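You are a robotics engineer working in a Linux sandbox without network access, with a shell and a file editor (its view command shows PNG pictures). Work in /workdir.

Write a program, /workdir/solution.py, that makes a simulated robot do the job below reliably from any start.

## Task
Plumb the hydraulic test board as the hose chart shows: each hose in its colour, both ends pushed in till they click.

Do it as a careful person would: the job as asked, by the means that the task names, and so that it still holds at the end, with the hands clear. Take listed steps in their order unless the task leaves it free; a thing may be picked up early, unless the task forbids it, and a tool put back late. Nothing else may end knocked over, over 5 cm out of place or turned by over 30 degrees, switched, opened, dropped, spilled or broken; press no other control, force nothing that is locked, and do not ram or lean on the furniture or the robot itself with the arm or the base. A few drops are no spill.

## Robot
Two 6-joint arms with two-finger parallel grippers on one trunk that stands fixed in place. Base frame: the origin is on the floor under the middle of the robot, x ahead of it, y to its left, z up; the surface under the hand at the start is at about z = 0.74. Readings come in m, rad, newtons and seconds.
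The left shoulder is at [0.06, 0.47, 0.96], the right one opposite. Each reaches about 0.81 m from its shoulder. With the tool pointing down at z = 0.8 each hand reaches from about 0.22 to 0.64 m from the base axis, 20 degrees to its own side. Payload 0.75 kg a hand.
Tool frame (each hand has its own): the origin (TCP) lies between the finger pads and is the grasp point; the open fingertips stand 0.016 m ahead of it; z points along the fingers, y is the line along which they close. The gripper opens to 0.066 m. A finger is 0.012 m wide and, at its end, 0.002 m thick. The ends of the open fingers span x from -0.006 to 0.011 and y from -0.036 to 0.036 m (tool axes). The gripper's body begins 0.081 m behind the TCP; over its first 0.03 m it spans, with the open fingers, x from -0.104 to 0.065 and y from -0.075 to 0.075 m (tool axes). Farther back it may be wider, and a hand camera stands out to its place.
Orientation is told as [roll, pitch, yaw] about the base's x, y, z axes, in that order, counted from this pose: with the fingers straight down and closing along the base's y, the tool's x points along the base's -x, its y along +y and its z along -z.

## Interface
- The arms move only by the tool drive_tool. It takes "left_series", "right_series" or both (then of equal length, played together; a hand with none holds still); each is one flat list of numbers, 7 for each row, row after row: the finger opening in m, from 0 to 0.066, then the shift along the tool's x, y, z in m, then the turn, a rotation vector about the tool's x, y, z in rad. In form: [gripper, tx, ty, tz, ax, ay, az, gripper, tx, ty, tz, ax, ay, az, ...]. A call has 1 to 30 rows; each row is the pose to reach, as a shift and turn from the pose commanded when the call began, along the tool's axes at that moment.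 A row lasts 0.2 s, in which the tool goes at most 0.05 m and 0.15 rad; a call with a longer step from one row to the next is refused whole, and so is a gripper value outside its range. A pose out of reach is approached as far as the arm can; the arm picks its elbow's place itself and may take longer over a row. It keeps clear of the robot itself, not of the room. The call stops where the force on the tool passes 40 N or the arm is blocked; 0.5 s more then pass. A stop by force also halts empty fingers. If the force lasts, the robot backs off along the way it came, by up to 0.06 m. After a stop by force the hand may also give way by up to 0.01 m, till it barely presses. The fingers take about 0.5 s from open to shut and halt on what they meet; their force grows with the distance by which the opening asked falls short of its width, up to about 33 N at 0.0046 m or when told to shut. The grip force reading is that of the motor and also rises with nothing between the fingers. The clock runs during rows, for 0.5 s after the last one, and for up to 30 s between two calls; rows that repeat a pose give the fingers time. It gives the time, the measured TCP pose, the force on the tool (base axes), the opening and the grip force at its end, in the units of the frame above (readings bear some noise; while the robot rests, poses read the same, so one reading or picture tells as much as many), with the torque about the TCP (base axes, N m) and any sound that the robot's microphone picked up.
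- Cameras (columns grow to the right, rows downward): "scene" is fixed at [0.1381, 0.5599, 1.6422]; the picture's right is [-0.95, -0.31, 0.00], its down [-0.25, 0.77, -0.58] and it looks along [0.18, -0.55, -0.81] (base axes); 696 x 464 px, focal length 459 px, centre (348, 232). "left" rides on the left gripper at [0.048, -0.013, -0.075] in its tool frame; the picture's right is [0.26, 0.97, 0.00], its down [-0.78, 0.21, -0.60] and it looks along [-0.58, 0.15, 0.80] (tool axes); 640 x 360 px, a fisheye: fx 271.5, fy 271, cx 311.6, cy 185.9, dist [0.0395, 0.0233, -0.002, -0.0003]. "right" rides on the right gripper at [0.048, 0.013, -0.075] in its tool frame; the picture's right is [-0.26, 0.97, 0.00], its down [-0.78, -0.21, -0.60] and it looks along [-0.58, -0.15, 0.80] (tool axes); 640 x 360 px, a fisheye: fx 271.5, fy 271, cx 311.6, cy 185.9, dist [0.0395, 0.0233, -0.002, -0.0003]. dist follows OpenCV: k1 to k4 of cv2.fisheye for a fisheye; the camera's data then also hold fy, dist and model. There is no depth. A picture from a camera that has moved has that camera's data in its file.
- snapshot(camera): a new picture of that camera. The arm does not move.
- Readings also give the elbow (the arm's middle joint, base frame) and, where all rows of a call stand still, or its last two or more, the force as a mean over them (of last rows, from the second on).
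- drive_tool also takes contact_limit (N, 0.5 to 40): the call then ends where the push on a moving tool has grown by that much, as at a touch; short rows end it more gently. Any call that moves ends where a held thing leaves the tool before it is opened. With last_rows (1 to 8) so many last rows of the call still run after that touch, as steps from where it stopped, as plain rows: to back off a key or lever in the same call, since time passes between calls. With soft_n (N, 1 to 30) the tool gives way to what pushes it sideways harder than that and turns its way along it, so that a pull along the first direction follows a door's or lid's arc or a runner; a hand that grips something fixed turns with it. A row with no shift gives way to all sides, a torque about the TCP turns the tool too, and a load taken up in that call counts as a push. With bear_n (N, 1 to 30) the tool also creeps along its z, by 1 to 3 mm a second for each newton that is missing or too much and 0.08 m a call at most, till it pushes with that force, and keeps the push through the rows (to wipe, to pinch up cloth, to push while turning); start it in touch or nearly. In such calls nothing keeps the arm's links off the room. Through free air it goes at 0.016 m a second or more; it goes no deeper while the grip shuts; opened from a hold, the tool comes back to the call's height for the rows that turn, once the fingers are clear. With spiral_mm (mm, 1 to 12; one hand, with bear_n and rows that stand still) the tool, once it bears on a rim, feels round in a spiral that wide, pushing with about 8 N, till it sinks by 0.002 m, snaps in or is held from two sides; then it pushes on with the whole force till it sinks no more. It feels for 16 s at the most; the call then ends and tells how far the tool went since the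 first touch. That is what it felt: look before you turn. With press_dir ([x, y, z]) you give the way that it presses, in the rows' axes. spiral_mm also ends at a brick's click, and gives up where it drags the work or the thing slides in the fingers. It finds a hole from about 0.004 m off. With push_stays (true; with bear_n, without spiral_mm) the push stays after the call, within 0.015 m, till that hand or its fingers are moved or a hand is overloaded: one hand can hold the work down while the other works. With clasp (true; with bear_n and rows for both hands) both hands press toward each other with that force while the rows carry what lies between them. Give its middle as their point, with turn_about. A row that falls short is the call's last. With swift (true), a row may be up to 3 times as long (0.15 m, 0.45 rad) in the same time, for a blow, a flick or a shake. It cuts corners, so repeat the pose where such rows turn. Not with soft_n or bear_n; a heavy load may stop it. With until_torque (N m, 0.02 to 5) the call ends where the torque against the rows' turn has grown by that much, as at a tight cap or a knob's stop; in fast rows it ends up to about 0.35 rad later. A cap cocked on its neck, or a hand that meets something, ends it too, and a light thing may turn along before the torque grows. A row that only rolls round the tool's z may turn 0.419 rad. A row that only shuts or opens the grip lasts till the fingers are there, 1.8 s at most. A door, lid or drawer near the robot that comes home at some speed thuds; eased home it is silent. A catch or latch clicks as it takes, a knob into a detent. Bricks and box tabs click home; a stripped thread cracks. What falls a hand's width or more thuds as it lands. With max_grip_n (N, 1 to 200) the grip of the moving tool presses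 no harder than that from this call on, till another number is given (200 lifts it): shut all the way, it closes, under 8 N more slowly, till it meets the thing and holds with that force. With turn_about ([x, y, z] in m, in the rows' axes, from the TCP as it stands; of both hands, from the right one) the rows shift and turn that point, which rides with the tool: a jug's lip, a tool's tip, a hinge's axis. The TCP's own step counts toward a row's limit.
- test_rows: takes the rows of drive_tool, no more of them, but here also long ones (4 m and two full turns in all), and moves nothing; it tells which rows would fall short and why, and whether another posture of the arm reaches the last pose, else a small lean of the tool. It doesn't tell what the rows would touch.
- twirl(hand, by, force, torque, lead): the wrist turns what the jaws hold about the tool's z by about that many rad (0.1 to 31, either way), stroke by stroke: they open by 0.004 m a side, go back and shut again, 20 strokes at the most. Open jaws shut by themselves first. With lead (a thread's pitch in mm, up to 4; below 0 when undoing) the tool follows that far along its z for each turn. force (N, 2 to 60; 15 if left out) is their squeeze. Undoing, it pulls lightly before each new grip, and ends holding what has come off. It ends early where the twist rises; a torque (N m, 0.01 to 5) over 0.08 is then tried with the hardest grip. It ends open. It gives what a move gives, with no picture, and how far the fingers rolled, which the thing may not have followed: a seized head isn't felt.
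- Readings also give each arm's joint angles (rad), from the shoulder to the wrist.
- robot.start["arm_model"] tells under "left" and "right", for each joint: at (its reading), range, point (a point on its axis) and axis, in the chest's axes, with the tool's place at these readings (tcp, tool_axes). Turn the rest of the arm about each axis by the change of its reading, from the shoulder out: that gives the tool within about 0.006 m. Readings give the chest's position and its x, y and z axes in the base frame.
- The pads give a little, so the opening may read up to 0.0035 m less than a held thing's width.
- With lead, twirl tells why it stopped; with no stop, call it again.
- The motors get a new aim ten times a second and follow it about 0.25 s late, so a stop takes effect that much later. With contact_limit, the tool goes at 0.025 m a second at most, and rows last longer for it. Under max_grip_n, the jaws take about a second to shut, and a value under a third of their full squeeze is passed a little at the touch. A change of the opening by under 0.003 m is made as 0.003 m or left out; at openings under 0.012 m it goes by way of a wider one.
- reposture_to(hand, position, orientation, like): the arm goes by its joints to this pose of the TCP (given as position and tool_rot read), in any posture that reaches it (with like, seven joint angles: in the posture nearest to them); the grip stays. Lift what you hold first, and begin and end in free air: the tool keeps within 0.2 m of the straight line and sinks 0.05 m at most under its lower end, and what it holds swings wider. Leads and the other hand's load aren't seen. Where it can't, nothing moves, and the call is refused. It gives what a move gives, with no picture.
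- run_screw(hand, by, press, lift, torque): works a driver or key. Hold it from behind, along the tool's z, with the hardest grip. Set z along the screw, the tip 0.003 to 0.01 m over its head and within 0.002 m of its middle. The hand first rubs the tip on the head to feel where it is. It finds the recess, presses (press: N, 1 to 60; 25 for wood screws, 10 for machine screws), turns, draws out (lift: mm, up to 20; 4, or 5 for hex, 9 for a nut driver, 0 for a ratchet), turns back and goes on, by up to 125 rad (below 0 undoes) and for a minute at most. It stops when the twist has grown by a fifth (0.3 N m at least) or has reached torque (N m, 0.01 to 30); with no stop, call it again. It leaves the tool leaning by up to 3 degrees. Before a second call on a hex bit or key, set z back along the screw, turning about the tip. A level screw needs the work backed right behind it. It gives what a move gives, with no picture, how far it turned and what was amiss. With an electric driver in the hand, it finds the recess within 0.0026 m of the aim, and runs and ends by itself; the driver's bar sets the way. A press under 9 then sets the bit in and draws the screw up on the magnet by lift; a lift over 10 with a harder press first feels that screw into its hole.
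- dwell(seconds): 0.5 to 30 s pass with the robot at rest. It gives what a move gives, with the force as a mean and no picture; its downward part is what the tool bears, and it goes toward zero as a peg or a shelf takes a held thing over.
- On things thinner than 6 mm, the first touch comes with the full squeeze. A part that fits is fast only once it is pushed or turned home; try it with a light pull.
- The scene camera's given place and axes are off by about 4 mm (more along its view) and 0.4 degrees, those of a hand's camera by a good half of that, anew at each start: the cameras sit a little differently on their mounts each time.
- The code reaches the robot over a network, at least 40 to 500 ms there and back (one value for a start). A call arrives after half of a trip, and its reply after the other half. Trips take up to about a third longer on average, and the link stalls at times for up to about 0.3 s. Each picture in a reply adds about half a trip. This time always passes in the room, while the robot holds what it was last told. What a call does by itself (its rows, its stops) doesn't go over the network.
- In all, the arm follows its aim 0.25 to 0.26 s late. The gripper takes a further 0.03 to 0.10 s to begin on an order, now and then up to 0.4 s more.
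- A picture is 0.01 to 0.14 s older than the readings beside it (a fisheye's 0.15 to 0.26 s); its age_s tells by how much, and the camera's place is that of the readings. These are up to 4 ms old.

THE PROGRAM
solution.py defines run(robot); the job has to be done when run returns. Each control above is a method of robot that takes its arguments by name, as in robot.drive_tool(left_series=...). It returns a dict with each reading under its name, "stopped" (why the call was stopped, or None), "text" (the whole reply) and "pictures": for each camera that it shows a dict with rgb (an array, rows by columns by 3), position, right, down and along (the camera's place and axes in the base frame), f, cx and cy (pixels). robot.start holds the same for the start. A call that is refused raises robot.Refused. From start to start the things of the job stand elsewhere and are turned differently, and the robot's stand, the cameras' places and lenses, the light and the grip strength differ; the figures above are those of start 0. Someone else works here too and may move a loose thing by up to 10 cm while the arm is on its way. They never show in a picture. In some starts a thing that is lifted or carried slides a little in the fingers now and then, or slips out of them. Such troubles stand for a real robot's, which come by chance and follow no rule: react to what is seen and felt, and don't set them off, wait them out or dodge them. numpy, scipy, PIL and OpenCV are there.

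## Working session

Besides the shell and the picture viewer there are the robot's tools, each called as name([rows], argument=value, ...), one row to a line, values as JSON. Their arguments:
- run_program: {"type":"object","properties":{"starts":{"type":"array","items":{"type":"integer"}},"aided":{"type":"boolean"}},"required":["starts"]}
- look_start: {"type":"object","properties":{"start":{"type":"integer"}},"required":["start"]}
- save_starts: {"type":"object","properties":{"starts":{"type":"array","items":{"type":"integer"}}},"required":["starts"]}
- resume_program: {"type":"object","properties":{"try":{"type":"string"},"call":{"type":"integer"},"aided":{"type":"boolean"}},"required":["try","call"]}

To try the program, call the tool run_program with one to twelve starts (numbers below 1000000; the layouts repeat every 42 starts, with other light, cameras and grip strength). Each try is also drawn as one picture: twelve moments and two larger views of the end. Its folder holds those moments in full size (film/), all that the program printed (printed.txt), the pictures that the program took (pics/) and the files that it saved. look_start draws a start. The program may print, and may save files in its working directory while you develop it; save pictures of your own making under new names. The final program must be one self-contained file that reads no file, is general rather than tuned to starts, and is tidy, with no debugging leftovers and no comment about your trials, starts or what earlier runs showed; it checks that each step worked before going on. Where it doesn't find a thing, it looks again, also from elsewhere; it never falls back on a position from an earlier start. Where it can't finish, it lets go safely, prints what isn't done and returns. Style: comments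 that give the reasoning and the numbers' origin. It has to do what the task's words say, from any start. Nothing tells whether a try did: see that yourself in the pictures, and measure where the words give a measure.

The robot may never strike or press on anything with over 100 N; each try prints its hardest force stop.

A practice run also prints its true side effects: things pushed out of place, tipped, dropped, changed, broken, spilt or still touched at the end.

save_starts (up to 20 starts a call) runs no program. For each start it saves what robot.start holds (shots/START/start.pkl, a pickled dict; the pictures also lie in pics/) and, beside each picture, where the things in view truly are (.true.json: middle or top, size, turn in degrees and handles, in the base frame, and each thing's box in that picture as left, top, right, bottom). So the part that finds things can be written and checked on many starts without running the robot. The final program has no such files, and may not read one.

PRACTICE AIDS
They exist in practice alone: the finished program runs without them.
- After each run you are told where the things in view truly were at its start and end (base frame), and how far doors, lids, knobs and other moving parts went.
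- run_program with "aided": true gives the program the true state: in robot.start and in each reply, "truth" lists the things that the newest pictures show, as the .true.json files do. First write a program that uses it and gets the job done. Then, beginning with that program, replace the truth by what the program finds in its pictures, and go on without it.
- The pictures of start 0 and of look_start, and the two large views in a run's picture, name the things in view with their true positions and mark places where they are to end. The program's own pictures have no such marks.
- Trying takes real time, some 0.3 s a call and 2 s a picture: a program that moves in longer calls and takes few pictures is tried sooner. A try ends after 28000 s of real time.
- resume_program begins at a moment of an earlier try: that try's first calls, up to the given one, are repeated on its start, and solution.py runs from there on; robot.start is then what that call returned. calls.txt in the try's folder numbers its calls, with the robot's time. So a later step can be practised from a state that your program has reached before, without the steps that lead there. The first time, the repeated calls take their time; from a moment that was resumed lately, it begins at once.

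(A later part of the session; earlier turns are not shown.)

```bash
cd /workdir; wc -l src/*; cat dev/mk.sh; cat src/10_geometry.py src/20_board.py src/30_view.py
```

```text
   135 src/10_geometry.py
    45 src/20_board.py
   211 src/30_view.py
   166 src/40_plugs.py
   240 src/50_arm.py
    56 src/55_calibration.py
   173 src/60_room.py
   640 src/70_hand.py
   291 src/80_job.py
  1957 total
#!/bin/bash
# mk.sh : library + driver + harness -> solution.py
cd /workdir; (cat src/[1-8]*.py dev/go.py; echo "CFG = $(cat dev/cfg.txt)"; cat dev/harness.py) > solution.py; python3 -m py_compile solution.py
import collections
import copy
import itertools

import cv2
import numpy as np
from scipy.spatial.transform import Rotation
from scipy.special import erf

UP = np.array([0.0, 0.0, 1.0])
DOWN = -UP
DEG = np.pi / 180


def unit(v):
    v = np.asarray(v, float)
    return v / (np.linalg.norm(v, axis=-1, keepdims=True) + 1e-12)


def norm(v):
    return np.linalg.norm(v, axis=-1)


def dot(a, b):
    return np.sum(a * b, axis=-1)


def turn(vector):
    """Rotation matrix of a rotation vector."""
    return cv2.Rodrigues(np.asarray(vector, float))[0]


def turn_vector(matrix):
    return Rotation.from_matrix(matrix).as_rotvec()


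def about(axis, angle):
    """Rotation matrices about x (0), y (1) or z (2), for one angle or an array of them."""
    angle = np.asarray(angle, float)
    m = np.zeros(angle.shape + (3, 3))
    i, j = (axis + 1) % 3, (axis + 2) % 3
    m[..., axis, axis] = 1
    m[..., i, i] = m[..., j, j] = np.cos(angle)
    m[..., j, i] = np.sin(angle)
    m[..., i, j] = -m[..., j, i]
    return m


def heading(angle):
    angle = np.asarray(angle, float)
    return np.stack([np.cos(angle), np.sin(angle), 0 * angle], -1)


def azimuth(v):
    return np.arctan2(v[..., 1], v[..., 0])


def leaning(direction, lean):
    """Tool axes that point `lean` off the vertical toward azimuth `direction`, camera side low."""
    return about(2, direction) @ about(1, -lean) @ TOOL_DOWN


def robust_fit(residuals, x, rounds=4, scale=1.5):
    """Gauss-Newton with Cauchy weights; residuals come in units of their own scatter."""
    x = np.array(x, float)
    for _ in range(rounds):
        r = residuals(x)
        jac = np.stack([(residuals(x + 1e-6 * e) - r) / 1e-6 for e in np.eye(len(x))], 1)
        step = np.linalg.lstsq(jac, -r, rcond=None)[0] if np.median(np.abs(r)) > 3 * scale else 0 * x
        for _ in range(4):
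            w = 1 / (1 + ((r + jac @ step) / scale) ** 2)
            step = -np.linalg.solve(jac.T @ (jac * w[:, None]) + 1e-6 * np.eye(len(x)), jac.T @ (w * r))
        x += step
    return x


# ------------------------------------------------------------------ arm kinematics
# Link sizes and joint ranges are those of robot.start["arm_model"].  The wrist's three axes
# meet in a point, so the inverse is in closed form.  Joints here: yaw, shoulder, elbow,
# forearm roll, wrist pitch, tool roll, counted in the right arm's sense for both arms.

TOOL_DOWN = np.diag([-1.0, 1.0, -1.0])
TOOL_IN_WRIST = np.array([[0.0, 0, 1], [0, 1, 0], [-1, 0, 0]])
UPPER_ARM, UPPER_ARM_KINK = np.hypot(0.06, 0.3), np.arctan2(0.06, 0.3)
FOREARM, HAND = 0.3, 0.1997
JOINT_MIN = np.array([-3.054, -1.815, 0.035, -3.054, -1.833, -3.054])
JOINT_MAX = np.array([3.054, 1.222, 3.107, 3.054, 2.199, 3.054])


def spare_range(q):
    """How far each joint is from its limits.  The elbow is straight at UPPER_ARM_KINK, and the
    arm is hard to steer near there."""
    return np.minimum(q - JOINT_MIN - [0, 0, UPPER_ARM_KINK + 0.15, 0, 0, 0], JOINT_MAX - q)


def chain(shoulder, q):
    """Elbow, wrist, TCP and tool axes for joint angles q (..., 6)."""
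    q = np.asarray(q, float)
    yaw = about(2, q[..., 0])
    elbow = shoulder + UPPER_ARM * (yaw @ about(1, q[..., 1] + UPPER_ARM_KINK))[..., 2]
    fore = yaw @ about(1, q[..., 1] + q[..., 2] - np.pi / 2)
    wrist = elbow + FOREARM * fore[..., 0]
    axes = fore @ about(0, q[..., 3]) @ about(1, q[..., 4]) @ about(0, q[..., 5]) @ TOOL_IN_WRIST
    return elbow, wrist, wrist + HAND * axes[..., 2], axes


def inverse(shoulder, position, axes):
    """Both wrist postures (..., 2, 6) for a tool pose, elbow up; NaN where it is out of reach."""
    w = position - HAND * axes[..., 2] - shoulder
    out, far = np.hypot(w[..., 0], w[..., 1]), norm(w)
    with np.errstate(invalid="ignore"):
        upper = np.arctan2(out, w[..., 2]) - np.arccos(
            (UPPER_ARM ** 2 + far ** 2 - FOREARM ** 2) / (2 * UPPER_ARM * far))
    fore = np.arctan2(out - UPPER_ARM * np.sin(upper), w[..., 2] - UPPER_ARM * np.cos(upper))
    yaw, lift = azimuth(w), upper - UPPER_ARM_KINK
    m = np.swapaxes(about(2, yaw) @ about(1, fore - np.pi / 2), -1, -2) @ axes @ TOOL_IN_WRIST.T
    pitch = np.arccos(np.clip(m[..., 0, 0], -1, 1))
    return np.stack([np.stack([yaw, lift, fore - lift, np.arctan2(s * m[..., 1, 0], -s * m[..., 2, 0]),
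                               s * pitch, np.arctan2(s * m[..., 0, 1], s * m[..., 0, 2])], -1)
                     for s in (1, -1)], -2)


def nearest_posture(shoulder, position, axes, like):
    """The posture for one pose that continues from `like` (angles may run past +-pi)."""
    both = like + (inverse(shoulder, position, axes) - like + np.pi) % (2 * np.pi) - np.pi
    return both[np.argmin(np.nan_to_num(np.abs(both - like).sum(-1), nan=99))]


def jacobian(shoulder, q):
    """TCP velocity (rows 0-2) and spin (rows 3-5) for unit speed of each joint."""
    elbow, wrist, tcp, axes = chain(shoulder, q)
    yaw = about(2, q[0])
    rolled = yaw @ about(1, q[1] + q[2] - np.pi / 2) @ about(0, q[3])
    hinges = np.array([UP, yaw[:, 1], yaw[:, 1], rolled[:, 0], rolled[:, 1], axes[:, 2]])
    return np.r_[np.cross(hinges, tcp - np.array([shoulder, shoulder, elbow, wrist, wrist, wrist])).T, hinges.T]


# ------------------------------------------------------------------ the job
# Board frame: origin under the middle of the manifold's row of ports, x away from the robot,
# y along the row, z as in the base frame.  The sizes are the board's own, measured from
# calibrated hand-camera pictures; where the board stands is found anew in each run.

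TABLE_Z, PLATE_Z, PORT_Z = 0.74, 0.748, 0.78
TABLE_SIDE = 0.385                          # at this y the next tables adjoin, equally high
PORTS = {name: (0.0, 0.038 * (3.5 - i)) for i, name in enumerate("PT123456")}
PORTS.update({"pump": (0.110, 0.130), "tank": (0.180, 0.105),
              "boom base": (0.085, 0.035), "boom rod": (0.155, 0.035),
              "stick base": (0.085, -0.045), "stick rod": (0.155, -0.045),
              "bucket base": (0.085, -0.125), "bucket rod": (0.155, -0.125)})
PORT_NAMES = list(PORTS)
PORT_POINTS = np.array([(*xy, PORT_Z) for xy in PORTS.values()])
RING_INNER, RING_OUTER = 0.0045, 0.0075     # the brass ring round each port

# The hose chart, from left to right.
CHART = [("red", "P", "pump"), ("blue", "T", "tank"),
         ("yellow", "1", "boom base"), ("yellow", "2", "boom rod"),
         ("green", "3", "stick base"), ("green", "4", "stick rod"),
         ("white", "5", "bucket base"), ("white", "6", "bucket rod")]

# A plug, by distance back from its tip: steel nipple, brass hexagon collar, coloured
# hexagon body, taper.  The hexagons' radii are to their corners.
NIPPLE_END, COLLAR_END, BODY_END, PLUG_LENGTH = 0.009, 0.014, 0.0305, 0.036
NIPPLE_R, COLLAR_R, BODY_R, HOSE_R = 0.0025, 0.007, 0.0063, 0.002
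HOSE_LENGTH = 0.257                         # between the two plugs


class Board:
    def __init__(self):
        self.place = np.array([0.34, 0.0, 0.0])     # x, y, yaw; a first guess of where to look

    def to_base(self, points, place=None):
        x, y, yaw = self.place if place is None else place
        return np.asarray(points, float) @ about(2, yaw).T + [x, y, 0]

    def from_base(self, points):
        x, y, yaw = self.place
        return (np.asarray(points, float) - [x, y, 0]) @ about(2, yaw)

    def port(self, name):
        return self.to_base((*PORTS[name], PORT_Z))


# ------------------------------------------------------------------ pictures

def ramp(x, zero, one):
    return np.clip((x - zero) / (one - zero), 0, 1)


class View:
    """One hand-camera picture and the place it was taken from."""

    def __init__(self, picture):
        self.rgb = np.asarray(picture["rgb"])
        self.position = np.array(picture["position"], float)
        u, _, vt = np.linalg.svd(np.array([picture["right"], picture["down"], picture["along"]], float).T)
        self.axes = u @ vt
        self.focal = np.array([picture["f"], picture.get("fy", picture["f"])], float)
        self.centre = np.array([picture["cx"], picture["cy"]], float)
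        self.lens = [float(k) for k in picture["dist"]]
        self.free = np.ones(self.rgb.shape[:2], np.float32)     # 0 where something hides the view
        self.gains = np.ones(3)
        self.maps = {}

    def placed(self, position, axes):
        other = copy.copy(self)
        other.position, other.axes = position, axes
        return other

    def stretch(self, angle):
        a, k = angle * angle, self.lens
        return 1 + a * (k[0] + a * (k[1] + a * (k[2] + a * k[3])))

    def project(self, points):
        q = ((points - self.position) @ self.axes).astype(np.result_type(points, np.float32))
        r = np.hypot(q[..., 0], q[..., 1]) + 1e-9
        angle = np.arctan2(r, q[..., 2])
        return self.centre + self.focal * q[..., :2] * (angle * self.stretch(angle) / r)[..., None]

    def rays(self, pixels):
        xy = (np.asarray(pixels, float) - self.centre) / self.focal
        angle = bent = norm(xy) + 1e-9
        for _ in range(8):
            angle = bent / self.stretch(angle)
        return np.concatenate([xy * (np.sin(angle) / bent)[..., None], np.cos(angle)[..., None]], -1) @ self.axes.T

    def on_level(self, pixels, z):
        rays = self.rays(pixels)
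        return self.position + rays * ((z - self.position[2]) / np.minimum(rays[..., 2], -1e-3))[..., None]

    def read(self, image, pixels):
        """Bilinear samples of an image at pixels of any shape; zero outside it."""
        flat = pixels.reshape(-1, 2).astype(np.float32)
        padded = np.zeros((-(-len(flat) // 512) * 512, 2), np.float32)
        padded[:len(flat)] = flat
        values = cv2.remap(image, padded.reshape(-1, 512, 2), None, cv2.INTER_LINEAR)
        return values.reshape(len(padded), -1)[:len(flat)].reshape(pixels.shape[:-1] + image.shape[2:])

    def sees(self, points):
        return self.read(self.free, self.project(points))

    def hide(self, points):
        cv2.fillConvexPoly(self.free, cv2.convexHull(np.round(self.project(points)).astype(np.int32)), 0)

    def hide_fingers(self, opening, tcp, axes):
        h, w = self.free.shape
        # The lens draws a circle of about 315 px radius; the corners outside it are black.
        self.free = (np.hypot(*np.meshgrid(np.arange(w) - w / 2, np.arange(h) - h / 2)) < 312).astype(np.float32)
        for side in (-1, 1):
            for piece in finger_pieces(opening, side):
                a, b = piece[:, None, None], piece[None, :, None]
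                self.hide(tcp + (a + (b - a) * np.linspace(0, 1, 5)[:, None]).reshape(-1, 3) @ axes.T)

    def balanced(self):
        """The picture without its colour cast; what the camera has clipped to white stays white."""
        if "rgb" not in self.maps:
            rgb = np.minimum(self.rgb * np.float32(self.gains / self.gains.min() / 255), 1)
            self.maps["rgb"] = cv2.GaussianBlur(rgb.astype(np.float32), (0, 0), 0.6)
        return self.maps["rgb"]

    def lab(self):
        if "lab" not in self.maps:
            self.maps["lab"] = cv2.cvtColor(self.balanced(), cv2.COLOR_RGB2Lab)
        return self.maps["lab"]

    def colour(self, name):
        """How well each pixel fits a material, 0 to 1.  Hue and saturation carry the decision,
        since the faces of one plug differ by a factor of three in brightness."""
        if name not in self.maps:
            hue, sat, value = cv2.split(cv2.cvtColor(self.balanced() + 0.02, cv2.COLOR_RGB2HSV))

            def near(middle, full, none):
                return ramp(np.abs((hue - middle + 180) % 360 - 180), none, full)

            lit = ramp(value, 0.08, 0.16)
            # Yellow in a bright picture, and brass that mirrors a lamp, clip in red and then in
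            # green; that makes them pale and takes their hue to 60 degrees.
            glare = near(58, 8, 16) * ramp(value, 0.85, 0.97)
            self.maps[name] = {
                "red": lambda: near(0, 12, 24) * ramp(sat, 0.25, 0.45) * lit,
                "blue": lambda: near(224, 18, 35) * ramp(sat, 0.28, 0.48) * lit,
                "green": lambda: near(132, 25, 50) * ramp(sat, 0.22, 0.4) * lit,
                "yellow": lambda: np.maximum(near(48, 8, 16) * ramp(sat, 0.42, 0.62) * lit, glare * ramp(sat, 0.25, 0.45)),
                "white": lambda: ramp(sat, 0.27, 0.15) * ramp(value, 0.25, 0.45),
                "brass": lambda: np.maximum(near(46, 16, 28) * ramp(sat, 0.35, 0.58) * lit, glare * ramp(sat, 0.04, 0.14)),
                "steel": lambda: ramp(sat, 0.38, 0.2),
            }[name]().astype(np.float32)
        return self.maps[name]


def finger_pieces(opening, side):
    """Convex pieces of one finger in the tool frame, from sections (z, x from, x to, thickness)."""
    rings = [np.array([(x, side * (opening / 2 + y), z) for x in (x0, x1) for y in (0, thick)])
             for z, x0, x1, thick in FINGER_SECTIONS]
    return [np.r_[a, b] for a, b in zip(rings, rings[1:])]


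FINGER_SECTIONS = [(0.0155, -0.002, 0.009, 0.002), (-0.03, -0.0095, 0.02, 0.019),
                   (-0.04, -0.011, 0.022, 0.036), (-0.075, -0.016, 0.024, 0.042)]


# ------------------------------------------------------------------ ports

def level_patch(view, centre, half, step):
    """Brassiness of the picture, laid out on the level of the ports round `centre`."""
    if "ring" not in view.maps:
        # Green less blue is high on brass, and near zero or below on all that surrounds a port.
        g, b = view.rgb[..., 1].astype(np.float32), view.rgb[..., 2].astype(np.float32)
        view.maps["ring"] = (g - b) / (g + b + 40)
    span = step * np.arange(-half, half + 1)
    pixels = view.project(centre + np.stack([*np.meshgrid(span, span), np.zeros((len(span),) * 2)], -1))
    return view.read(view.maps["ring"], pixels), view.read(view.free, pixels)


def ring_pattern(step, blur):
    half = round((RING_OUTER + 0.0021) / step)
    r = step * np.hypot(*np.mgrid[-half:half + 1, -half:half + 1])
    return (erf((r - RING_INNER) / blur) - erf((r - RING_OUTER) / blur)).astype(np.float32) / 2, half


def find_rings(view, middle):
    """All ring-like spots on the level of the ports, best first."""
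    step, half = 0.001, 330
    patch, free = level_patch(view, middle, half, step)
    pattern, n = ring_pattern(step, 0.0014)
    fit = cv2.matchTemplate(patch, pattern, cv2.TM_CCOEFF_NORMED)
    zero_mean = pattern - pattern.mean()
    depth = cv2.matchTemplate(patch, zero_mean / (zero_mean ** 2).sum(), cv2.TM_CCORR)
    fit[(depth < 0.04) | (free[n:-n, n:-n] < 0.5)] = 0
    rows, cols = np.nonzero((fit == cv2.dilate(fit, np.ones((11, 11)))) & (fit > 0.55))
    best = np.argsort(-fit[rows, cols])[:40]
    return middle + step * np.c_[cols[best] + n - half, rows[best] + n - half, 0 * best]


def measure_rings(view, ports, reach, least=0.72):
    """Indices and pixels of the ports' rings that show within `reach` of where they should, and
    correlate with the pattern by `least`."""
    step = 0.0004
    pattern, n = ring_pattern(step, 0.001)
    half = n + round(reach / step)
    indices, pixels = [], []
    for k, port in enumerate(ports):
        offset = view.position - port
        # Skip rings that are under about 3 px deep in the picture.
        if offset[2] <= 0 or dot(offset, offset) / offset[2] > 0.75:
            continue
        patch, free = level_patch(view, port, half, step)
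        fit = cv2.matchTemplate(patch, pattern, cv2.TM_CCOEFF_NORMED)
        i, j = np.unravel_index(fit.argmax(), fit.shape)
        if fit[i, j] < least or min(i, j) == 0 or max(i, j) == len(fit) - 1:
            continue
        if free[i:i + 2 * n + 1, j:j + 2 * n + 1][pattern > 0.3].min() < 0.5:
            continue
        fine = [(a - c) / (2 * (a + c - 2 * b)) for a, b, c in (fit[i, j - 1:j + 2], fit[i - 1:i + 2, j])]
        indices.append(k)
        pixels.append(view.project(port + step * np.array([j + fine[0] + n - half, i + fine[1] + n - half, 0])))
    return np.array(indices, int), np.reshape(pixels, (-1, 2))


def resect(view, points, pixels):
    """The view moved so that the points fall on the pixels."""
    def moved(x):
        return view.placed(view.position + x[:3], turn(x[3:]) @ view.axes)

    def residuals(x):
        return np.r_[(moved(x).project(points) - pixels).ravel(), x[:3] / 0.1, x[3:] / 0.3]

    return moved(robust_fit(residuals, np.zeros(6), rounds=6, scale=3))


def recognise_ports(view, ports):
    """Tell which ring is which port while the camera's turn is still up to 10 degrees off.
    Any two rings taken for two ports fix a similarity; the one that explains most rings wins."""
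    rings = find_rings(view, ports.mean(0))
    seen, model = rings[:, 0] + 1j * rings[:, 1], ports[:, 0] + 1j * ports[:, 1]
    guesses = []
    for a, b in itertools.combinations(range(min(len(seen), 14)), 2):
        factor = (seen[a] - seen[b]) / (model[:, None] - model + 1e-9)
        for i, j in zip(*np.nonzero((np.abs(np.log(np.abs(factor))) < 0.3) & (np.abs(np.angle(factor)) < 0.5))):
            miss = np.abs((seen[a] + factor[i, j] * (model - model[i]))[:, None] - seen)
            guesses.append((np.exp(-(miss.min(1) / 0.008) ** 2).sum(), miss.argmin(1), miss.min(1) < 0.012))
    best = np.zeros(0, int), np.zeros((0, 2))
    for _, ring_of, matched in sorted(guesses, key=lambda g: -g[0])[:5]:
        indices, pixels, trial = np.nonzero(matched)[0], view.project(rings[ring_of[matched]]), view
        for reach in (0.008, 0.003):
            if len(indices) >= 4:
                trial = resect(trial, ports[indices], pixels)
                indices, pixels = measure_rings(trial, ports, reach)
        # The manifold's ports alone are evenly spaced and could be miscounted by one.
        if len(indices) > len(best[0]) and (indices >= 8).sum() >= 2:
            best = indices, pixels
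    return best
```

```bash
cd /workdir; cat src/70_hand.py
```

```text
# ------------------------------------------------------------------ one hand's skills
# A plug lies level and goes in upright.  Pinched with the fingers at 52 degrees to it, the hand
# clears the table at the pick by its one camera, and the board at the port by the other.

FIRM_ANGLE, FIRM_BACK = 52 * DEG, 0.0235    # the grip for plugging: angle, distance from the tip
# At a port near the board's edge the hand may lie flatter, so it may stand steeper at the pick; a
# grip farther back raises it at the port, to the same end.  Rows: angle, distance from the tip, cost.
FIRM_GRIPS = [(FIRM_ANGLE, FIRM_BACK, 0), (57 * DEG, FIRM_BACK, 1), (63 * DEG, FIRM_BACK, 2),
              (60 * DEG, 0.0265, 2.5), (70 * DEG, FIRM_BACK, 3)]
# Any other grip only serves to move a plug, and may take it by the hose just behind it.
LOOSE_GRIPS = [(angle * DEG, back, cost + more)
               for angle, cost in ((52, 0), (70, 0), (90, 0), (110, 0.1), (128, 0.3), (35, 0.5))
               for back, more in ((FIRM_BACK, 0), (0.03, 0.4), (0.042, 1.5), (0.055, 2.5))]
PINCH = np.array([0.0, 0, 0.0137])          # where a plug's axis crosses the pads, tool frame
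STRADDLE, NARROW = 0.024, 0.017             # openings that leave 6 and 2.5 mm on each side of a plug
BACK_OFF = 0.03                             # takes the open fingers well off a plug
WINDOW = np.array([0.024, 0, 0.016])        # the camera sees freely past this point by the fingertips
# A plug scores 0.6 to 0.85.  Other things reach 0.6 in one far picture, but only 0.5 in two near ones.
GOOD_SCORE, FAIR_SCORE = 0.65, 0.52
LYING_Z = 0.0061                            # height of a plug's axis when it lies on a flat of its collar
COLOURS = sorted({colour for colour, _, _ in CHART})
PALE = ("white", "blue")                    # colours that don't stand out on the next tables
AIRBORNE = 0.04                             # a hanging end this high clears other hoses and the manifold
TETHERED = (0, 0.92)                        # heights for a plug whose other end is in a port
SUNK = 0.0013                               # taps on a rim agree to 0.7 mm; the bore takes 2 mm and more
# Where to try for the bore, along and across the fingers (mm).  Its funnel is good for 2 mm, and
# the plug's place in the fingers is least sure along the camera's line of sight.
SEARCH = [(0, 0), (2.3, 0), (-2.3, 0), (0, -2.3), (0, 2.3), (4.6, 0), (-4.6, 0),
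          (2.6, 2.4), (-2.6, -2.4), (2.6, -2.4), (-2.6, 2.4), (6.9, 0), (-6.9, 0)]


def frames(z, x):
    """Right-handed axes with this z, and x as near the given one as can be."""
    z, x = np.broadcast_arrays(unit(z), np.asarray(x, float))
    x = unit(x - dot(x, z)[..., None] * z)
    return np.stack([x, np.cross(z, x), z], -1)


def dipping(direction, dip):
    return np.cos(dip)[..., None] * heading(direction) + np.sin(dip)[..., None] * DOWN


def level(v):
    return unit(v * np.array([1, 1, 0]) + [1e-9, 0, 0])


def grasp_poses(plug, angle, back, roll, flip, deeper):
    """Tool poses that pinch a plug `back` from its tip.  `angle` lies between fingers and plug,
    `roll` tips the hand sideways from overhead, and `flip` puts the camera on the hose's side."""
    rolled = frames(plug.axis, UP + [1e-3, 0, 0]) @ about(2, roll)
    axes = rolled @ about(1, -angle) @ about(2, np.pi * flip)
    return plug.tip - back[:, None] * plug.axis - deeper[:, None] * rolled[..., 0] - axes @ PINCH, axes


def gripped(angle, back):
    """A plug in the tool frame, as such a grip holds it."""
    axis = about(1, angle) @ UP
    return Plug(PINCH + back * axis, axis)


def holding(held, tips, axes, toward):
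    """Tool poses that put the held plug's tip at `tips`, pointing along `axes`, with the fingers
    pointing as near `toward` as that leaves them."""
    tool = frames(axes, toward) @ frames(held.axis, np.array([0, 0, 1.0])).T
    return tips - tool @ held.tip, tool


def downward(axes, roll):
    """The way down across each axis, turned about it by `roll`."""
    return (frames(axes, DOWN) @ about(2, roll))[..., 0]


def options(*choices):
    """All combinations of (value, cost) choices: one array of values for each, and the summed cost."""
    table = np.array(list(itertools.product(*choices)), float)
    return (*table[:, :, 0].T, table[:, :, 1].sum(1))


def both_ways(*choices):
    return [(sign * degrees * DEG, cost) for degrees, cost in choices for sign in ((1, -1) if degrees else (1,))]


def clearance(points, others):
    """Level distance from each point to the nearest of the others."""
    return np.min(norm((points[..., None, :] - others)[..., :2]), -1, initial=1.0)


class Hand:
    def __init__(self, arm, room):
        self.arm, self.room, self.board = arm, room, room.board
        self.held, self.colour = None, None     # the plug in the fingers, in the tool frame
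        self.firm = False                       # whether that is the grip for plugging
        self.hoses = self.lumps = np.zeros((0, 3))      # what lies on this hand's side of the table
        self.resting = {}                       # colour: the plugs that were last seen lying there
        self.awkward = np.zeros((0, 3))         # places where no firm grip was to be had

    def spot(self, x, outward, z=TABLE_Z):
        """A point of the board frame, with y counted toward this hand's side."""
        return self.board.to_base(np.stack(np.broadcast_arrays(x, outward * self.arm.outward, z), -1))

    def go_home(self):
        if np.abs(self.arm.q - self.arm.home).max() > 0.05:
            self.room.travel(self.arm, self.arm.home, self.held)

    def shift(self, by, pace=0.012, **more):
        position, axes = self.arm.pose
        return self.arm.move(self.arm.posture(position + by, axes), pace=pace, **more)

    def shifted(self, posture, by):
        _, _, position, axes = chain(self.arm.shoulder, posture)
        return nearest_posture(self.arm.shoulder, position + by, axes, posture)

    def carried(self):
        """The held plug in the base frame."""
        position, axes = self.arm.pose
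        return Plug(position + axes @ self.held.tip, axes @ self.held.axis, 1, self.held.roll)

    # -------------------------------------------------------------- finding

    def face(self, target, sight, distance, like=None, along=None):
        """Turn the camera on `target` along about this line of sight, if there is room for that.
        The gap between the fingers can be laid `along` a direction from the target."""
        spin, tip, tilt, far, cost = options(
            [(a, 0 if along is None else 3 * abs(a)) for a in np.arange(-6, 6) * 30 * DEG],
            both_ways((0, 0), (20, 0.6), (40, 1.5)), both_ways((0, 0), (20, 0.6), (40, 1.5)),
            [(distance, 0), (distance + 0.06, 0.7), (distance + 0.12, 1.8)])
        camera = self.arm.mount[0]
        ray = unit(WINDOW - camera)
        axes = (frames(sight, [1, 0, 0] if along is None else -along) @ about(0, tip) @ about(1, tilt)
                @ about(2, spin) @ frames(ray, [1, 0, 0]).T)
        positions = target - dot(axes, (camera + far[:, None] * ray)[:, None])
        _, posture = self.room.best(self.arm, positions, axes, cost, like, shy=4)     # no look is worth a snag
        return posture is not None and self.room.travel(self.arm, posture, opening=OPEN, rest=SETTLE)

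    def view(self, *where):
        """A picture from there, or None.  Plugs that are home are masked in it, with 2 mm to
        spare, so that none is taken for a loose one."""
        if not self.face(*where):
            return None
        view = self.arm.look()
        circle = heading(np.arange(8) * np.pi / 4)
        hull = np.concatenate([r * circle + z * UP for r, z in ((0.009, 0), (0.009, 0.023), (0.005, 0.03))])
        for port in map(self.board.port, self.room.seated):
            if (port - view.position) @ view.axes[:, 2] > 0.02:
                view.hide(port + hull)
        return view

    def empty_ports(self, least):
        """The ports whose rings show, which a plug's collar would cover.  Hoses hide some of
        them, so the hand looks from its own side and from the front."""
        empty = set()
        for direction in (-self.arm.outward * np.pi / 2, 0):
            if self.face(self.spot(0.07, 0.06, PORT_Z), dipping(direction, 60 * DEG), 0.3):
                indices, _ = measure_rings(self.arm.look(), self.board.to_base(PORT_POINTS), 0.002, least)
                log('  rings at', [PORT_NAMES[k] for k in indices])  # dev
                empty |= {PORT_NAMES[k] for k in indices}
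        return empty

    def hose_shows(self, view, points):
        pixels, own_table = view.project(points), np.abs(self.board.from_base(points)[..., 1]) < TABLE_SIDE - 0.003
        fits = [view.read(view.colour(c), pixels) * (own_table | (c not in PALE)) for c in COLOURS]
        return np.max(fits, 0) * view.read(view.free, pixels) > 0.5

    def survey(self):
        """Look over this side of the table and note where hoses and their thicker plugs lie.
        It takes two pictures, as the fingers hide a part of each."""
        views = [self.view(self.spot(-0.015, y), DOWN, 0.29, self.arm.home, heading(self.board.place[2])) for y in (0.35, 0.28)]
        views = [view for view in views if view]
        if views:
            grid = self.spot(*np.meshgrid(np.arange(-0.09, 0.3, 0.002), np.arange(0.18, 0.5, 0.002)), TABLE_Z + 0.004)
            shows = np.array([self.hose_shows(view, grid) for view in views], np.uint8)
            thick = [cv2.erode(one, np.ones((4, 4), np.uint8), borderValue=0) for one in shows]
            self.hoses, self.lumps = grid[shows.any(0)][::2], grid[np.any(thick, 0)]
        return views

    def ill_placed(self, tips, axes):
        """Penalty for plugs that would reach into the board or the table, and less for floating ones."""
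        points = np.stack([tips, tips - NIPPLE_END * axes, tips - BODY_END * axes])
        gap = (points[..., 2] - self.room.ground(points) - [[0.001], [0.004], [0.004]]).min(0)
        return 0.3 * ramp(gap, 0, -0.01) + 0.1 * ramp(gap, 0.008, 0.04)

    def lying(self, tips, axes):
        """Penalty for plugs that don't lie flat on the table."""
        return ((tips[:, 2] - TABLE_Z - LYING_Z) / 0.025) ** 2 + (axes[:, 2] / 0.6) ** 2

    def loose(self, points):
        """Which points are over the table and apart from every plug that is home."""
        seated = np.reshape([self.board.port(name) for name in self.room.seated], (-1, 3))
        x, y, _ = self.board.from_base(points).T
        return (np.abs(y) < 0.53) & (x > -0.15) & (x < 0.4) & ((clearance(points, seated) > 0.014) | (points[:, 2] < 0.77))

    def plugs_in(self, views, colour, allowed=None, flat=False):
        def passes(points):
            return self.loose(points) & (allowed(points) if allowed else True)

        levels, dips = ([0.746], [0]) if flat else ([0.746, 0.758, 0.772, 0.786, 0.8], [0, 0.45, 0.9])
        plugs = find_plugs(views, colour, levels, dips, passes, self.lying if flat else self.ill_placed)
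        return [p for p in plugs if passes(p.middle[None])[0]]

    def close_look(self, colour, plug, like):
        """Two near pictures from either side of the plug, and its pose from both."""
        along = level(plug.axis)
        sight = unit(DOWN + 0.15 * along)
        views = [self.view(plug.middle, turn(side * 0.33 * along) @ sight, 0.14, like) for side in (-1, 1)]
        views = [v for v in views if v]
        if not views:
            return None, []
        near = refine_plug(views, colour, plug, 0.004, 0.15, self.ill_placed, rounds=16)
        if near.score < GOOD_SCORE:
            near = max([near, *self.plugs_in(views, colour, lambda p: norm(p - plug.middle) < 0.04)],
                       key=lambda p: p.score)
        log('  close look', show(near), tell(self.arm, colour, near))  # dev
        # A white plug on the pale manifold scores as little as 0.54, but there it has just been laid.
        expected = plug.score == 1 and norm(near.middle - plug.middle) < 0.02
        return (near if near.score > FAIR_SCORE - 0.07 * expected else None), views

    def crowded(self, views, plug, opening):
        """Whether another hose runs alongside where the fingers would sweep it up with the plug."""
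        if plug.at(FIRM_BACK)[2] > TABLE_Z + 0.012 or self.room.ground(plug.middle) > TABLE_Z:
            return False
        back, aside = np.meshgrid(np.linspace(0.016, 0.034, 7), np.linspace(0.0082, opening / 2 + 0.0015, 5))
        across = np.cross(UP, level(plug.axis))
        for side in (-across, across):
            points = (plug.at(back[..., None]) + aside[..., None] * side) * [1, 1, 0] + (TABLE_Z + 0.003) * UP
            view = max(views, key=lambda v: (v.position - plug.middle) @ side)
            if self.hose_shows(view, points).any(0).mean() > 0.5:
                return True
        return False

    # -------------------------------------------------------------- picking

    def grasp_for(self, plug, firm_grips, views=()):
        """The best grasp as (posture, opening, whether it serves for plugging, its values), or None.
        One of the `firm_grips` comes first, if any are given."""
        firm, grips = bool(firm_grips), np.array(firm_grips or LOOSE_GRIPS)
        which, *values, cost = options(
            list(enumerate(grips[:, 2])), both_ways((0, 0), (15, 0.3), (30, 0.6), (45, 1.2), (60, 1.8)),
            [(0, 0)] if firm else [(0, 0), (1, 0.1)], [(0.004, 0), (0.002, 0.2), (0, 0.4)])
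        values = [*grips[which.astype(int), :2].T, *values]
        # The fingertips may just touch what the plug lies on, even if it seems to lie a little low.
        body = plug.at(FIRM_BACK)
        low = min(0, body[2] - self.room.ground(body) - LYING_Z) - 0.001
        ways = [(opening, low) for opening in (STRADDLE, NARROW) if not (views and self.crowded(views, plug, opening))]
        if len(ways) < 2: log('  crowded', len(ways))  # dev
        if not firm:
            # Fingertips that stay 3 mm up pass over a hose, and still get the plug's widest line.
            ways += [(STRADDLE, low + 0.004), (STRADDLE, low)]
        for opening, room in ways:
            index, posture = self.room.best(self.arm, *grasp_poses(plug, *values), cost,
                                            opening=opening, finger_room=room)
            if posture is not None:
                return posture, opening, firm, [v[index:index + 1] for v in values]
        return self.grasp_for(plug, (), views) if firm else None

    def pick(self, colour, plug, firm_grips):
        """Take hold of a plug that was seen about there.  Tells whether the hand went down for it."""
        grasp = self.grasp_for(plug, firm_grips)
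        plug, views = self.close_look(colour, plug, grasp[0] if grasp else None)
        trailing, self.room.trailing = self.room.trailing, None     # the fingers go round this hose
        grasp = plug and self.grasp_for(plug, firm_grips, views)
        if grasp:
            self.take(colour, plug, views, *grasp)
< truncated lines 265-382 >
...():
            return None
        self.let_go(UP)
        log('  laid', show(plug), posture.round(2))  # dev
        self.lumps = np.r_[self.lumps, plug.at(np.linspace(0.01, 0.03, 3)[:, None])]
        return plug

    def park(self, outward):
        """Lay a free hose on this side like the others: plug toward the robot, about that far out.
        It must not come to lie over another plug, or it would be lifted along with that one.
        On the left there is room on the next table; on the right the front corner is open."""
        lanes = [*np.arange(0.22, 0.365, 0.01), *[0.42, 0.46] * (self.arm.side == "left" and self.colour not in PALE)]
        x, y, cost = options([(x, 8 * x) for x in np.arange(-0.03, 0.09, 0.02)], [(y, 12 * abs(outward - y)) for y in lanes])
        middles, direction = self.spot(x, y), np.full(len(x), self.board.place[2] + np.pi)
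        lane = middles[:, None] - heading(direction)[:, None] * np.arange(0.03, 0.16, 0.015)[:, None]
        cost += (4 * ramp(clearance(middles, self.hoses), 0.025, 0.01) + 4 * ramp(clearance(middles, self.lumps), 0.035, 0.018)
                 + 4 * ramp(clearance(lane, self.lumps).min(1), 0.024, 0.01)
                 + 2 * ramp(clearance(lane, self.hoses), 0.02, 0.005).mean(1)
                 + 3 * (self.arm.side == "right") * ramp(y, 0.32, 0.36) * ramp(x, 0.07, -0.01))
        return self.lay(middles, direction, cost)

    def landings(self, name, reach):
        """Places, directions and costs for the loose end of a hose that is in this port.  Hoses on
        the table run across it, which does no harm; other plugs and the board's blocks do."""
        directions = self.board.place[2] + self.arm.outward * np.arange(60, 110, 4) * DEG
        middles = self.board.port(name) * [1, 1, 0] + reach * heading(directions) + (TABLE_Z + LYING_Z) * UP
        local = self.board.from_base(middles)
        return middles, directions, (
            3 * ramp(clearance(middles, self.lumps), 0.045, 0.015) + 8 * np.abs(local[:, 0] - 0.02)
            + 2 * ramp(block_distance(local, BOARD_BLOCKS[2:]), 0.04, 0) + 3 * ramp(local[:, 0], 0.005, -0.04))

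    def landing(self, name):
        """The best place for the end that a hose's own arch puts down 0.17 m from this port."""
        middles, _, cost = self.landings(name, 0.17)
        return middles[cost.argmin()]

    def put_aside(self, anchor):
        """Lay the held plug where it can be taken afresh; `anchor` is the port of its other end."""
        if not self.still_held():
            return None
        if anchor:
            # A slack hose can spring back, or tip its plug up.  So if one went wrong, the next is drawn tighter.
            middles, directions, cost = self.landings(anchor, 0.21 + 0.02 * (len(self.awkward) % 2))
            clear = block_distance(self.board.from_base(middles), BOARD_BLOCKS[2:]) > 0.025     # room for the fingers
            plug = self.lay(middles[clear], directions[clear], cost[clear], tethered=True)
        else:
            plug = self.park(0.29)
        self.set_down()
        return plug

    def set_down(self):
        """If a plug is still held, lower it to whatever is under it, as far as there is room, and let go."""
        if not self.still_held():
            return
        path = [self.shifted(self.arm.q, drop * DOWN) for drop in np.arange(0, 0.3, 0.005)]
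        fingers, body, _ = self.room.gaps(self.arm, np.nan_to_num(path), STRADDLE, self.held)
        clear = np.cumprod(np.isfinite(path).all(1) & (np.minimum(fingers, body) > 0.004))
        if clear.sum() > 1:
            self.arm.move(path[clear.sum() - 1], pace=0.02)
        self.let_go(UP)

    # -------------------------------------------------------------- plugging

    def firm_grips(self, name):
        """The grips that leave the hand room at this port, even if they come out 2 degrees steeper
        and 1.5 mm nearer the tip."""
        def fits(angle, back, _):
            return self.port_posture(name, gripped(angle + 2 * DEG, back - 0.0015), self.board.port(name)) is not None

        return FIRM_GRIPS[:1] + [grip for grip in FIRM_GRIPS[1:] if fits(*grip)]

    def port_posture(self, name, held, other_end):
        """The posture with the held plug home in this port.  The hand leans over its own side,
        and the hose, which runs to `other_end`, should pass beside the hand's broad rail."""
        arm, port = self.arm, self.board.port(name)
        directions = -arm.outward * np.arange(0, 135, 5) * DEG
        positions, axes = holding(held, port + SEAT_DEPTH * DOWN, DOWN, heading(directions))
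        q = np.nan_to_num(inverse(arm.shoulder, positions, axes)[:, 0])
        # With the wrist stretched, small steps of the tool take large ones of its joints.
        stretched = ramp(q[:, 4], 0.4, 0.15)
        over_hand = ramp(np.arccos(-heading(directions) @ level(other_end - port)), 80 * DEG, 35 * DEG)
        like = inverse(arm.shoulder, self.spot(0, 0.1, 0.8), leaning(-arm.outward * 45 * DEG, FIRM_ANGLE))[0]
        _, backed_off = self.room.rate(arm, positions - BACK_OFF * axes[..., 2], axes, STRADDLE, 0.001)
        cost = 3 * stretched + 2 * over_hand + np.where(np.isfinite(backed_off).any(1), 0, 5)
        cost[stand_gap(arm, q, 0.018) < 0] = np.inf         # the push aims that much deeper than it gets
        return self.room.best(arm, positions, axes, cost, like, opening=STRADDLE, finger_room=0.001)[1]

    def follow_slide(self, view):
        """Follow a plug that has slid in the fingers, and give how far it went."""
        slides = np.linspace(-0.012, 0.012, 49)
        tips = self.held.tip + slides[:, None] * self.held.axis
        position, tool = view.tool
        scores = plug_scores([view], self.colour, position + tips @ tool.T,
                             np.tile(tool @ self.held.axis, (len(tips), 1)), 0.26, 0.0008)
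        k = int(scores.argmax())
        log('  hold: slide %.1f score %.2f w %.4f' % (slides[k] * 1000, scores[k], self.arm.width), tell(self.arm, self.colour, self.carried()))  # dev
        if abs(slides[k]) > 0.001:
            self.held = Plug(tips[k], self.held.axis)
        return abs(slides[k])

    def port_in(self, view, name):
        """Where the port is by the rings near it in this picture, trusting the calibration to 1 mm."""
        ports, port = self.board.to_base(PORT_POINTS), self.board.port(name)
        ports = ports[norm(ports - port) < 0.09]
        indices, pixels = measure_rings(view, ports, 0.006)

        def residuals(x):
            return np.r_[(view.project(ports[indices] + x) - pixels).ravel(), x / 0.001]

        shift = robust_fit(residuals, np.zeros(3), rounds=2, scale=3)
        log('  rings', len(indices), (shift * 1000).round(1))  # dev
        return port + shift

    def upright(self, tip, toward, like):
        """The posture that holds the plug upright with its tip at this point."""
        return nearest_posture(self.arm.shoulder, *holding(self.held, tip, DOWN, toward), like)

    def give(self):
        """How far each joint yields to a newton that pushes the held plug's tip up."""
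        lever = self.arm.pose[1] @ self.held.tip
        return jacobian(self.arm.shoulder, self.arm.q).T @ np.r_[DOWN, np.cross(lever, DOWN)] / STIFFNESS

    def tap(self, point, toward):
        """Feel for the bore at this point.  A hand that veers on the rim under load tips the plug
        in the fingers.  So the tip comes down with hardly any force, and then the shoulder alone
        presses, with 10 N, while the joints beyond are aimed at the middle of their friction."""
        arm = self.arm
        lifted = self.carried().tip * [1, 1, 0] + (point[2] + 0.008) * UP
        tips = [lifted] * int(lifted[2] > self.carried().tip[2]) + [
            point + h * UP for h in (0.012, 0.012, 0.007, 0.003, 0, -0.002, -0.002)]
        aims = arm.aims([self.upright(tip, toward, arm.q) for tip in tips])
        eased = aims[-1] - arm.friction * arm.way * [0, 0, 1, 1, 1, 1]
        arm.send(np.r_[aims, [eased + self.give() * [0, load, *[0.8 * load] * 4] for load in (3, 6, 10, 10)]])
        return self.carried().tip

    def push(self, rows, toward):
        """Move the tip through rows of (point, newtons that it may meet).  Each joint is sent ahead
        by what it will yield under that load, or the hand would veer off and tip the plug over."""
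        arm = self.arm
        path = [self.upright(point, toward, arm.q) for point, _ in rows]
        arm.send(arm.aims(path) + np.outer([load for _, load in rows], self.give()))

    def push_home(self, rim, toward):
        """From the mouth of the bore.  A plug that is askew jams, so then the hand rocks it."""
        tip, snaps = self.carried().tip, self.arm.sounds.count("snap")
        # Under load the hand veers forward, by 0.4 mm in a good push and 2 mm in one that jams.
        home = np.r_[tip[:2], rim - SEAT_DEPTH] - 0.0007 * toward
        self.push([(tip + share * (home - tip), load) for share, load in ((0.3, 12), (0.7, 17), (1, 22), (1, 22))], toward)
        self.note('push', toward)  # dev
        for way in (toward, np.cross(UP, toward)):
            if self.arm.sounds.count("snap") == snaps:
                self.push([(home + mm / 1000 * way, 22) for mm in (-1.5, -3, -3, -1.5, 0, 1.5, 3, 3, 1.5, 0)], toward)
                self.note('rock', toward)  # dev

    def note(self, tag, toward):  # dev
        d = (self.carried().tip - self.dev_port) * 1000; log('  %-6s tip %.1f %.1f %.1f' % (tag, d @ toward, d @ np.cross(UP, toward), d[2]), self.arm.force)  # dev

    def plug_in(self, name, other_end, heights):
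        """Put the held plug into a port.  True once it has clicked and the fingers are off it."""
        arm = self.arm
        posture = self.port_posture(name, self.held, other_end)
        if posture is None:
            log('NO PORT POSTURE')  # dev
            return False
        toward = level(chain(arm.shoulder, posture)[3][:, 2])
        log('  port', name, 'az %.0f' % (azimuth(toward) / DEG), posture.round(2))  # dev
        port, snaps = self.board.port(name), arm.sounds.count("snap")
        over = self.upright(port + 0.045 * UP, toward, posture)
        if not self.room.travel(arm, over, self.held, heights, pace=0.025, rest=0):
            return False
        # A plug that a push has shifted in the fingers is askew as well, and has to be taken afresh.
        for tolerated in (np.inf, 0.002):
            arm.move(self.upright(port + 0.02 * UP, toward, posture), pace=0.012, rest=SETTLE)
            view = arm.look()
            if not (self.still_held() and self.follow_slide(view) < tolerated and self.holds_firmly()):
                break
            port = self.port_in(view, name)
            self.dev_port = port  # dev
            rim = self.find_bore(port, toward)
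            if self.seat(rim, toward, snaps):
                arm.relax()
                self.room.seated[name] = self.colour
                self.let_go(-arm.pose[1][:, 2])
                return True
            if not (rim and self.held):
                break
        return False

    def seat(self, rim, toward, snaps):
        """Push the plug home, or else lift it out again.  Tells whether it has clicked.  One that
        is wedged askew stays behind; let go, it rights itself, and is then taken as it stands."""
        arm, mouth = self.arm, self.carried().tip
        for _ in range(3):
            if rim and arm.sounds.count("snap") == snaps:
                self.push_home(rim, toward)
            if arm.sounds.count("snap") > snaps:
                return True
            depth = self.carried().tip[2]
            self.shift(0.015 * UP, pace=0.005, learn=False)
            if not rim or self.carried().tip[2] > depth + 0.005:    # it rises by 10 mm or more, or by 2
                return False
            self.note('WEDGED', toward)  # dev
            arm.grip(STRADDLE)
            arm.move(self.upright(mouth + 0.003 * DOWN, toward, arm.q), pace=0.004, rest=SETTLE, learn=False)
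            arm.grip(0)
        self.let_go(-arm.pose[1][:, 2])
        return False

    def find_bore(self, port, toward):
        """Tap round the port till the tip sinks in, and give the rim's level as felt, or None.
        The first tap is meant for the rim: the tip's height is known to 1 mm only, and it sinks
        by no more than 2 to 4 mm before it meets the catch.  Each tap lands about 1 mm off its
        aim, so it is the landings that count as tried."""
        across = np.cross(UP, toward)
        points = port + np.array(SEARCH) / 1000 @ [toward, across]
        # The first tap tends to land wide of the shoulder, so it is aimed at that side of the rim.
        aim = port + np.copysign(0.0048, across @ (port - self.arm.shoulder)) * across
        landings, lead = np.zeros((0, 3)), np.zeros(3)
        for _ in range(15):
            tip = self.tap(aim + lead, toward)
            self.note('tap', toward)  # dev
            landings = np.r_[landings, [tip]]
            rim = landings[:, 2].max()
            if tip[2] < rim - SUNK:
                return rim
            untried = points[clearance(points, landings[landings[:, 2] > rim - SUNK]) > 0.0013]
            if not len(untried) or abs(rim - port[2]) > 0.005:
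                break
            lead += (aim - tip) * [0.3, 0.3, 0]
            aim = np.r_[untried[0, :2], rim]
        return None

    def unplug(self, name):
        """Take the plug out of this port again.  True once it is in the fingers."""
        arm, port, grip = self.arm, self.board.port(name), gripped(FIRM_ANGLE, FIRM_BACK)
        colour, pops = self.room.seated.pop(name), arm.sounds.count("pop")
        self.dev_port = port  # dev
        posture = self.port_posture(name, grip, self.board.port("stick rod"))
        if posture is not None:
            fingers = chain(arm.shoulder, posture)[3][:, 2]
            if self.room.travel(arm, self.shifted(posture, -BACK_OFF * fingers), opening=STRADDLE):
                arm.move(posture, pace=0.005, rest=SETTLE)
                arm.grip(0)
                self.held, self.colour = grip, colour
                tip = self.carried().tip
                for load in (10, 16, 20, 23, 26, 29, 29):   # the catch lets go at 20 to 25 N
                    self.push([(tip + 0.002 * UP, -load)] * 3, level(fingers))
                    self.note('pull', level(fingers))  # dev
                    if arm.sounds.count("pop") > pops:
                        self.shift(0.02 * UP, rest=0, learn=False)
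                        return self.still_held()
                # A pull that fails may still have drawn the plug up by some millimetres.
                arm.relax()
                self.push([(tip - 0.001 * UP, load) for load in (0, 12, 17, 22, 22)], level(fingers))
                self.note('back', level(fingers))  # dev
                arm.relax()
                self.let_go(-fingers)
        self.room.seated[name] = colour
        return False
```

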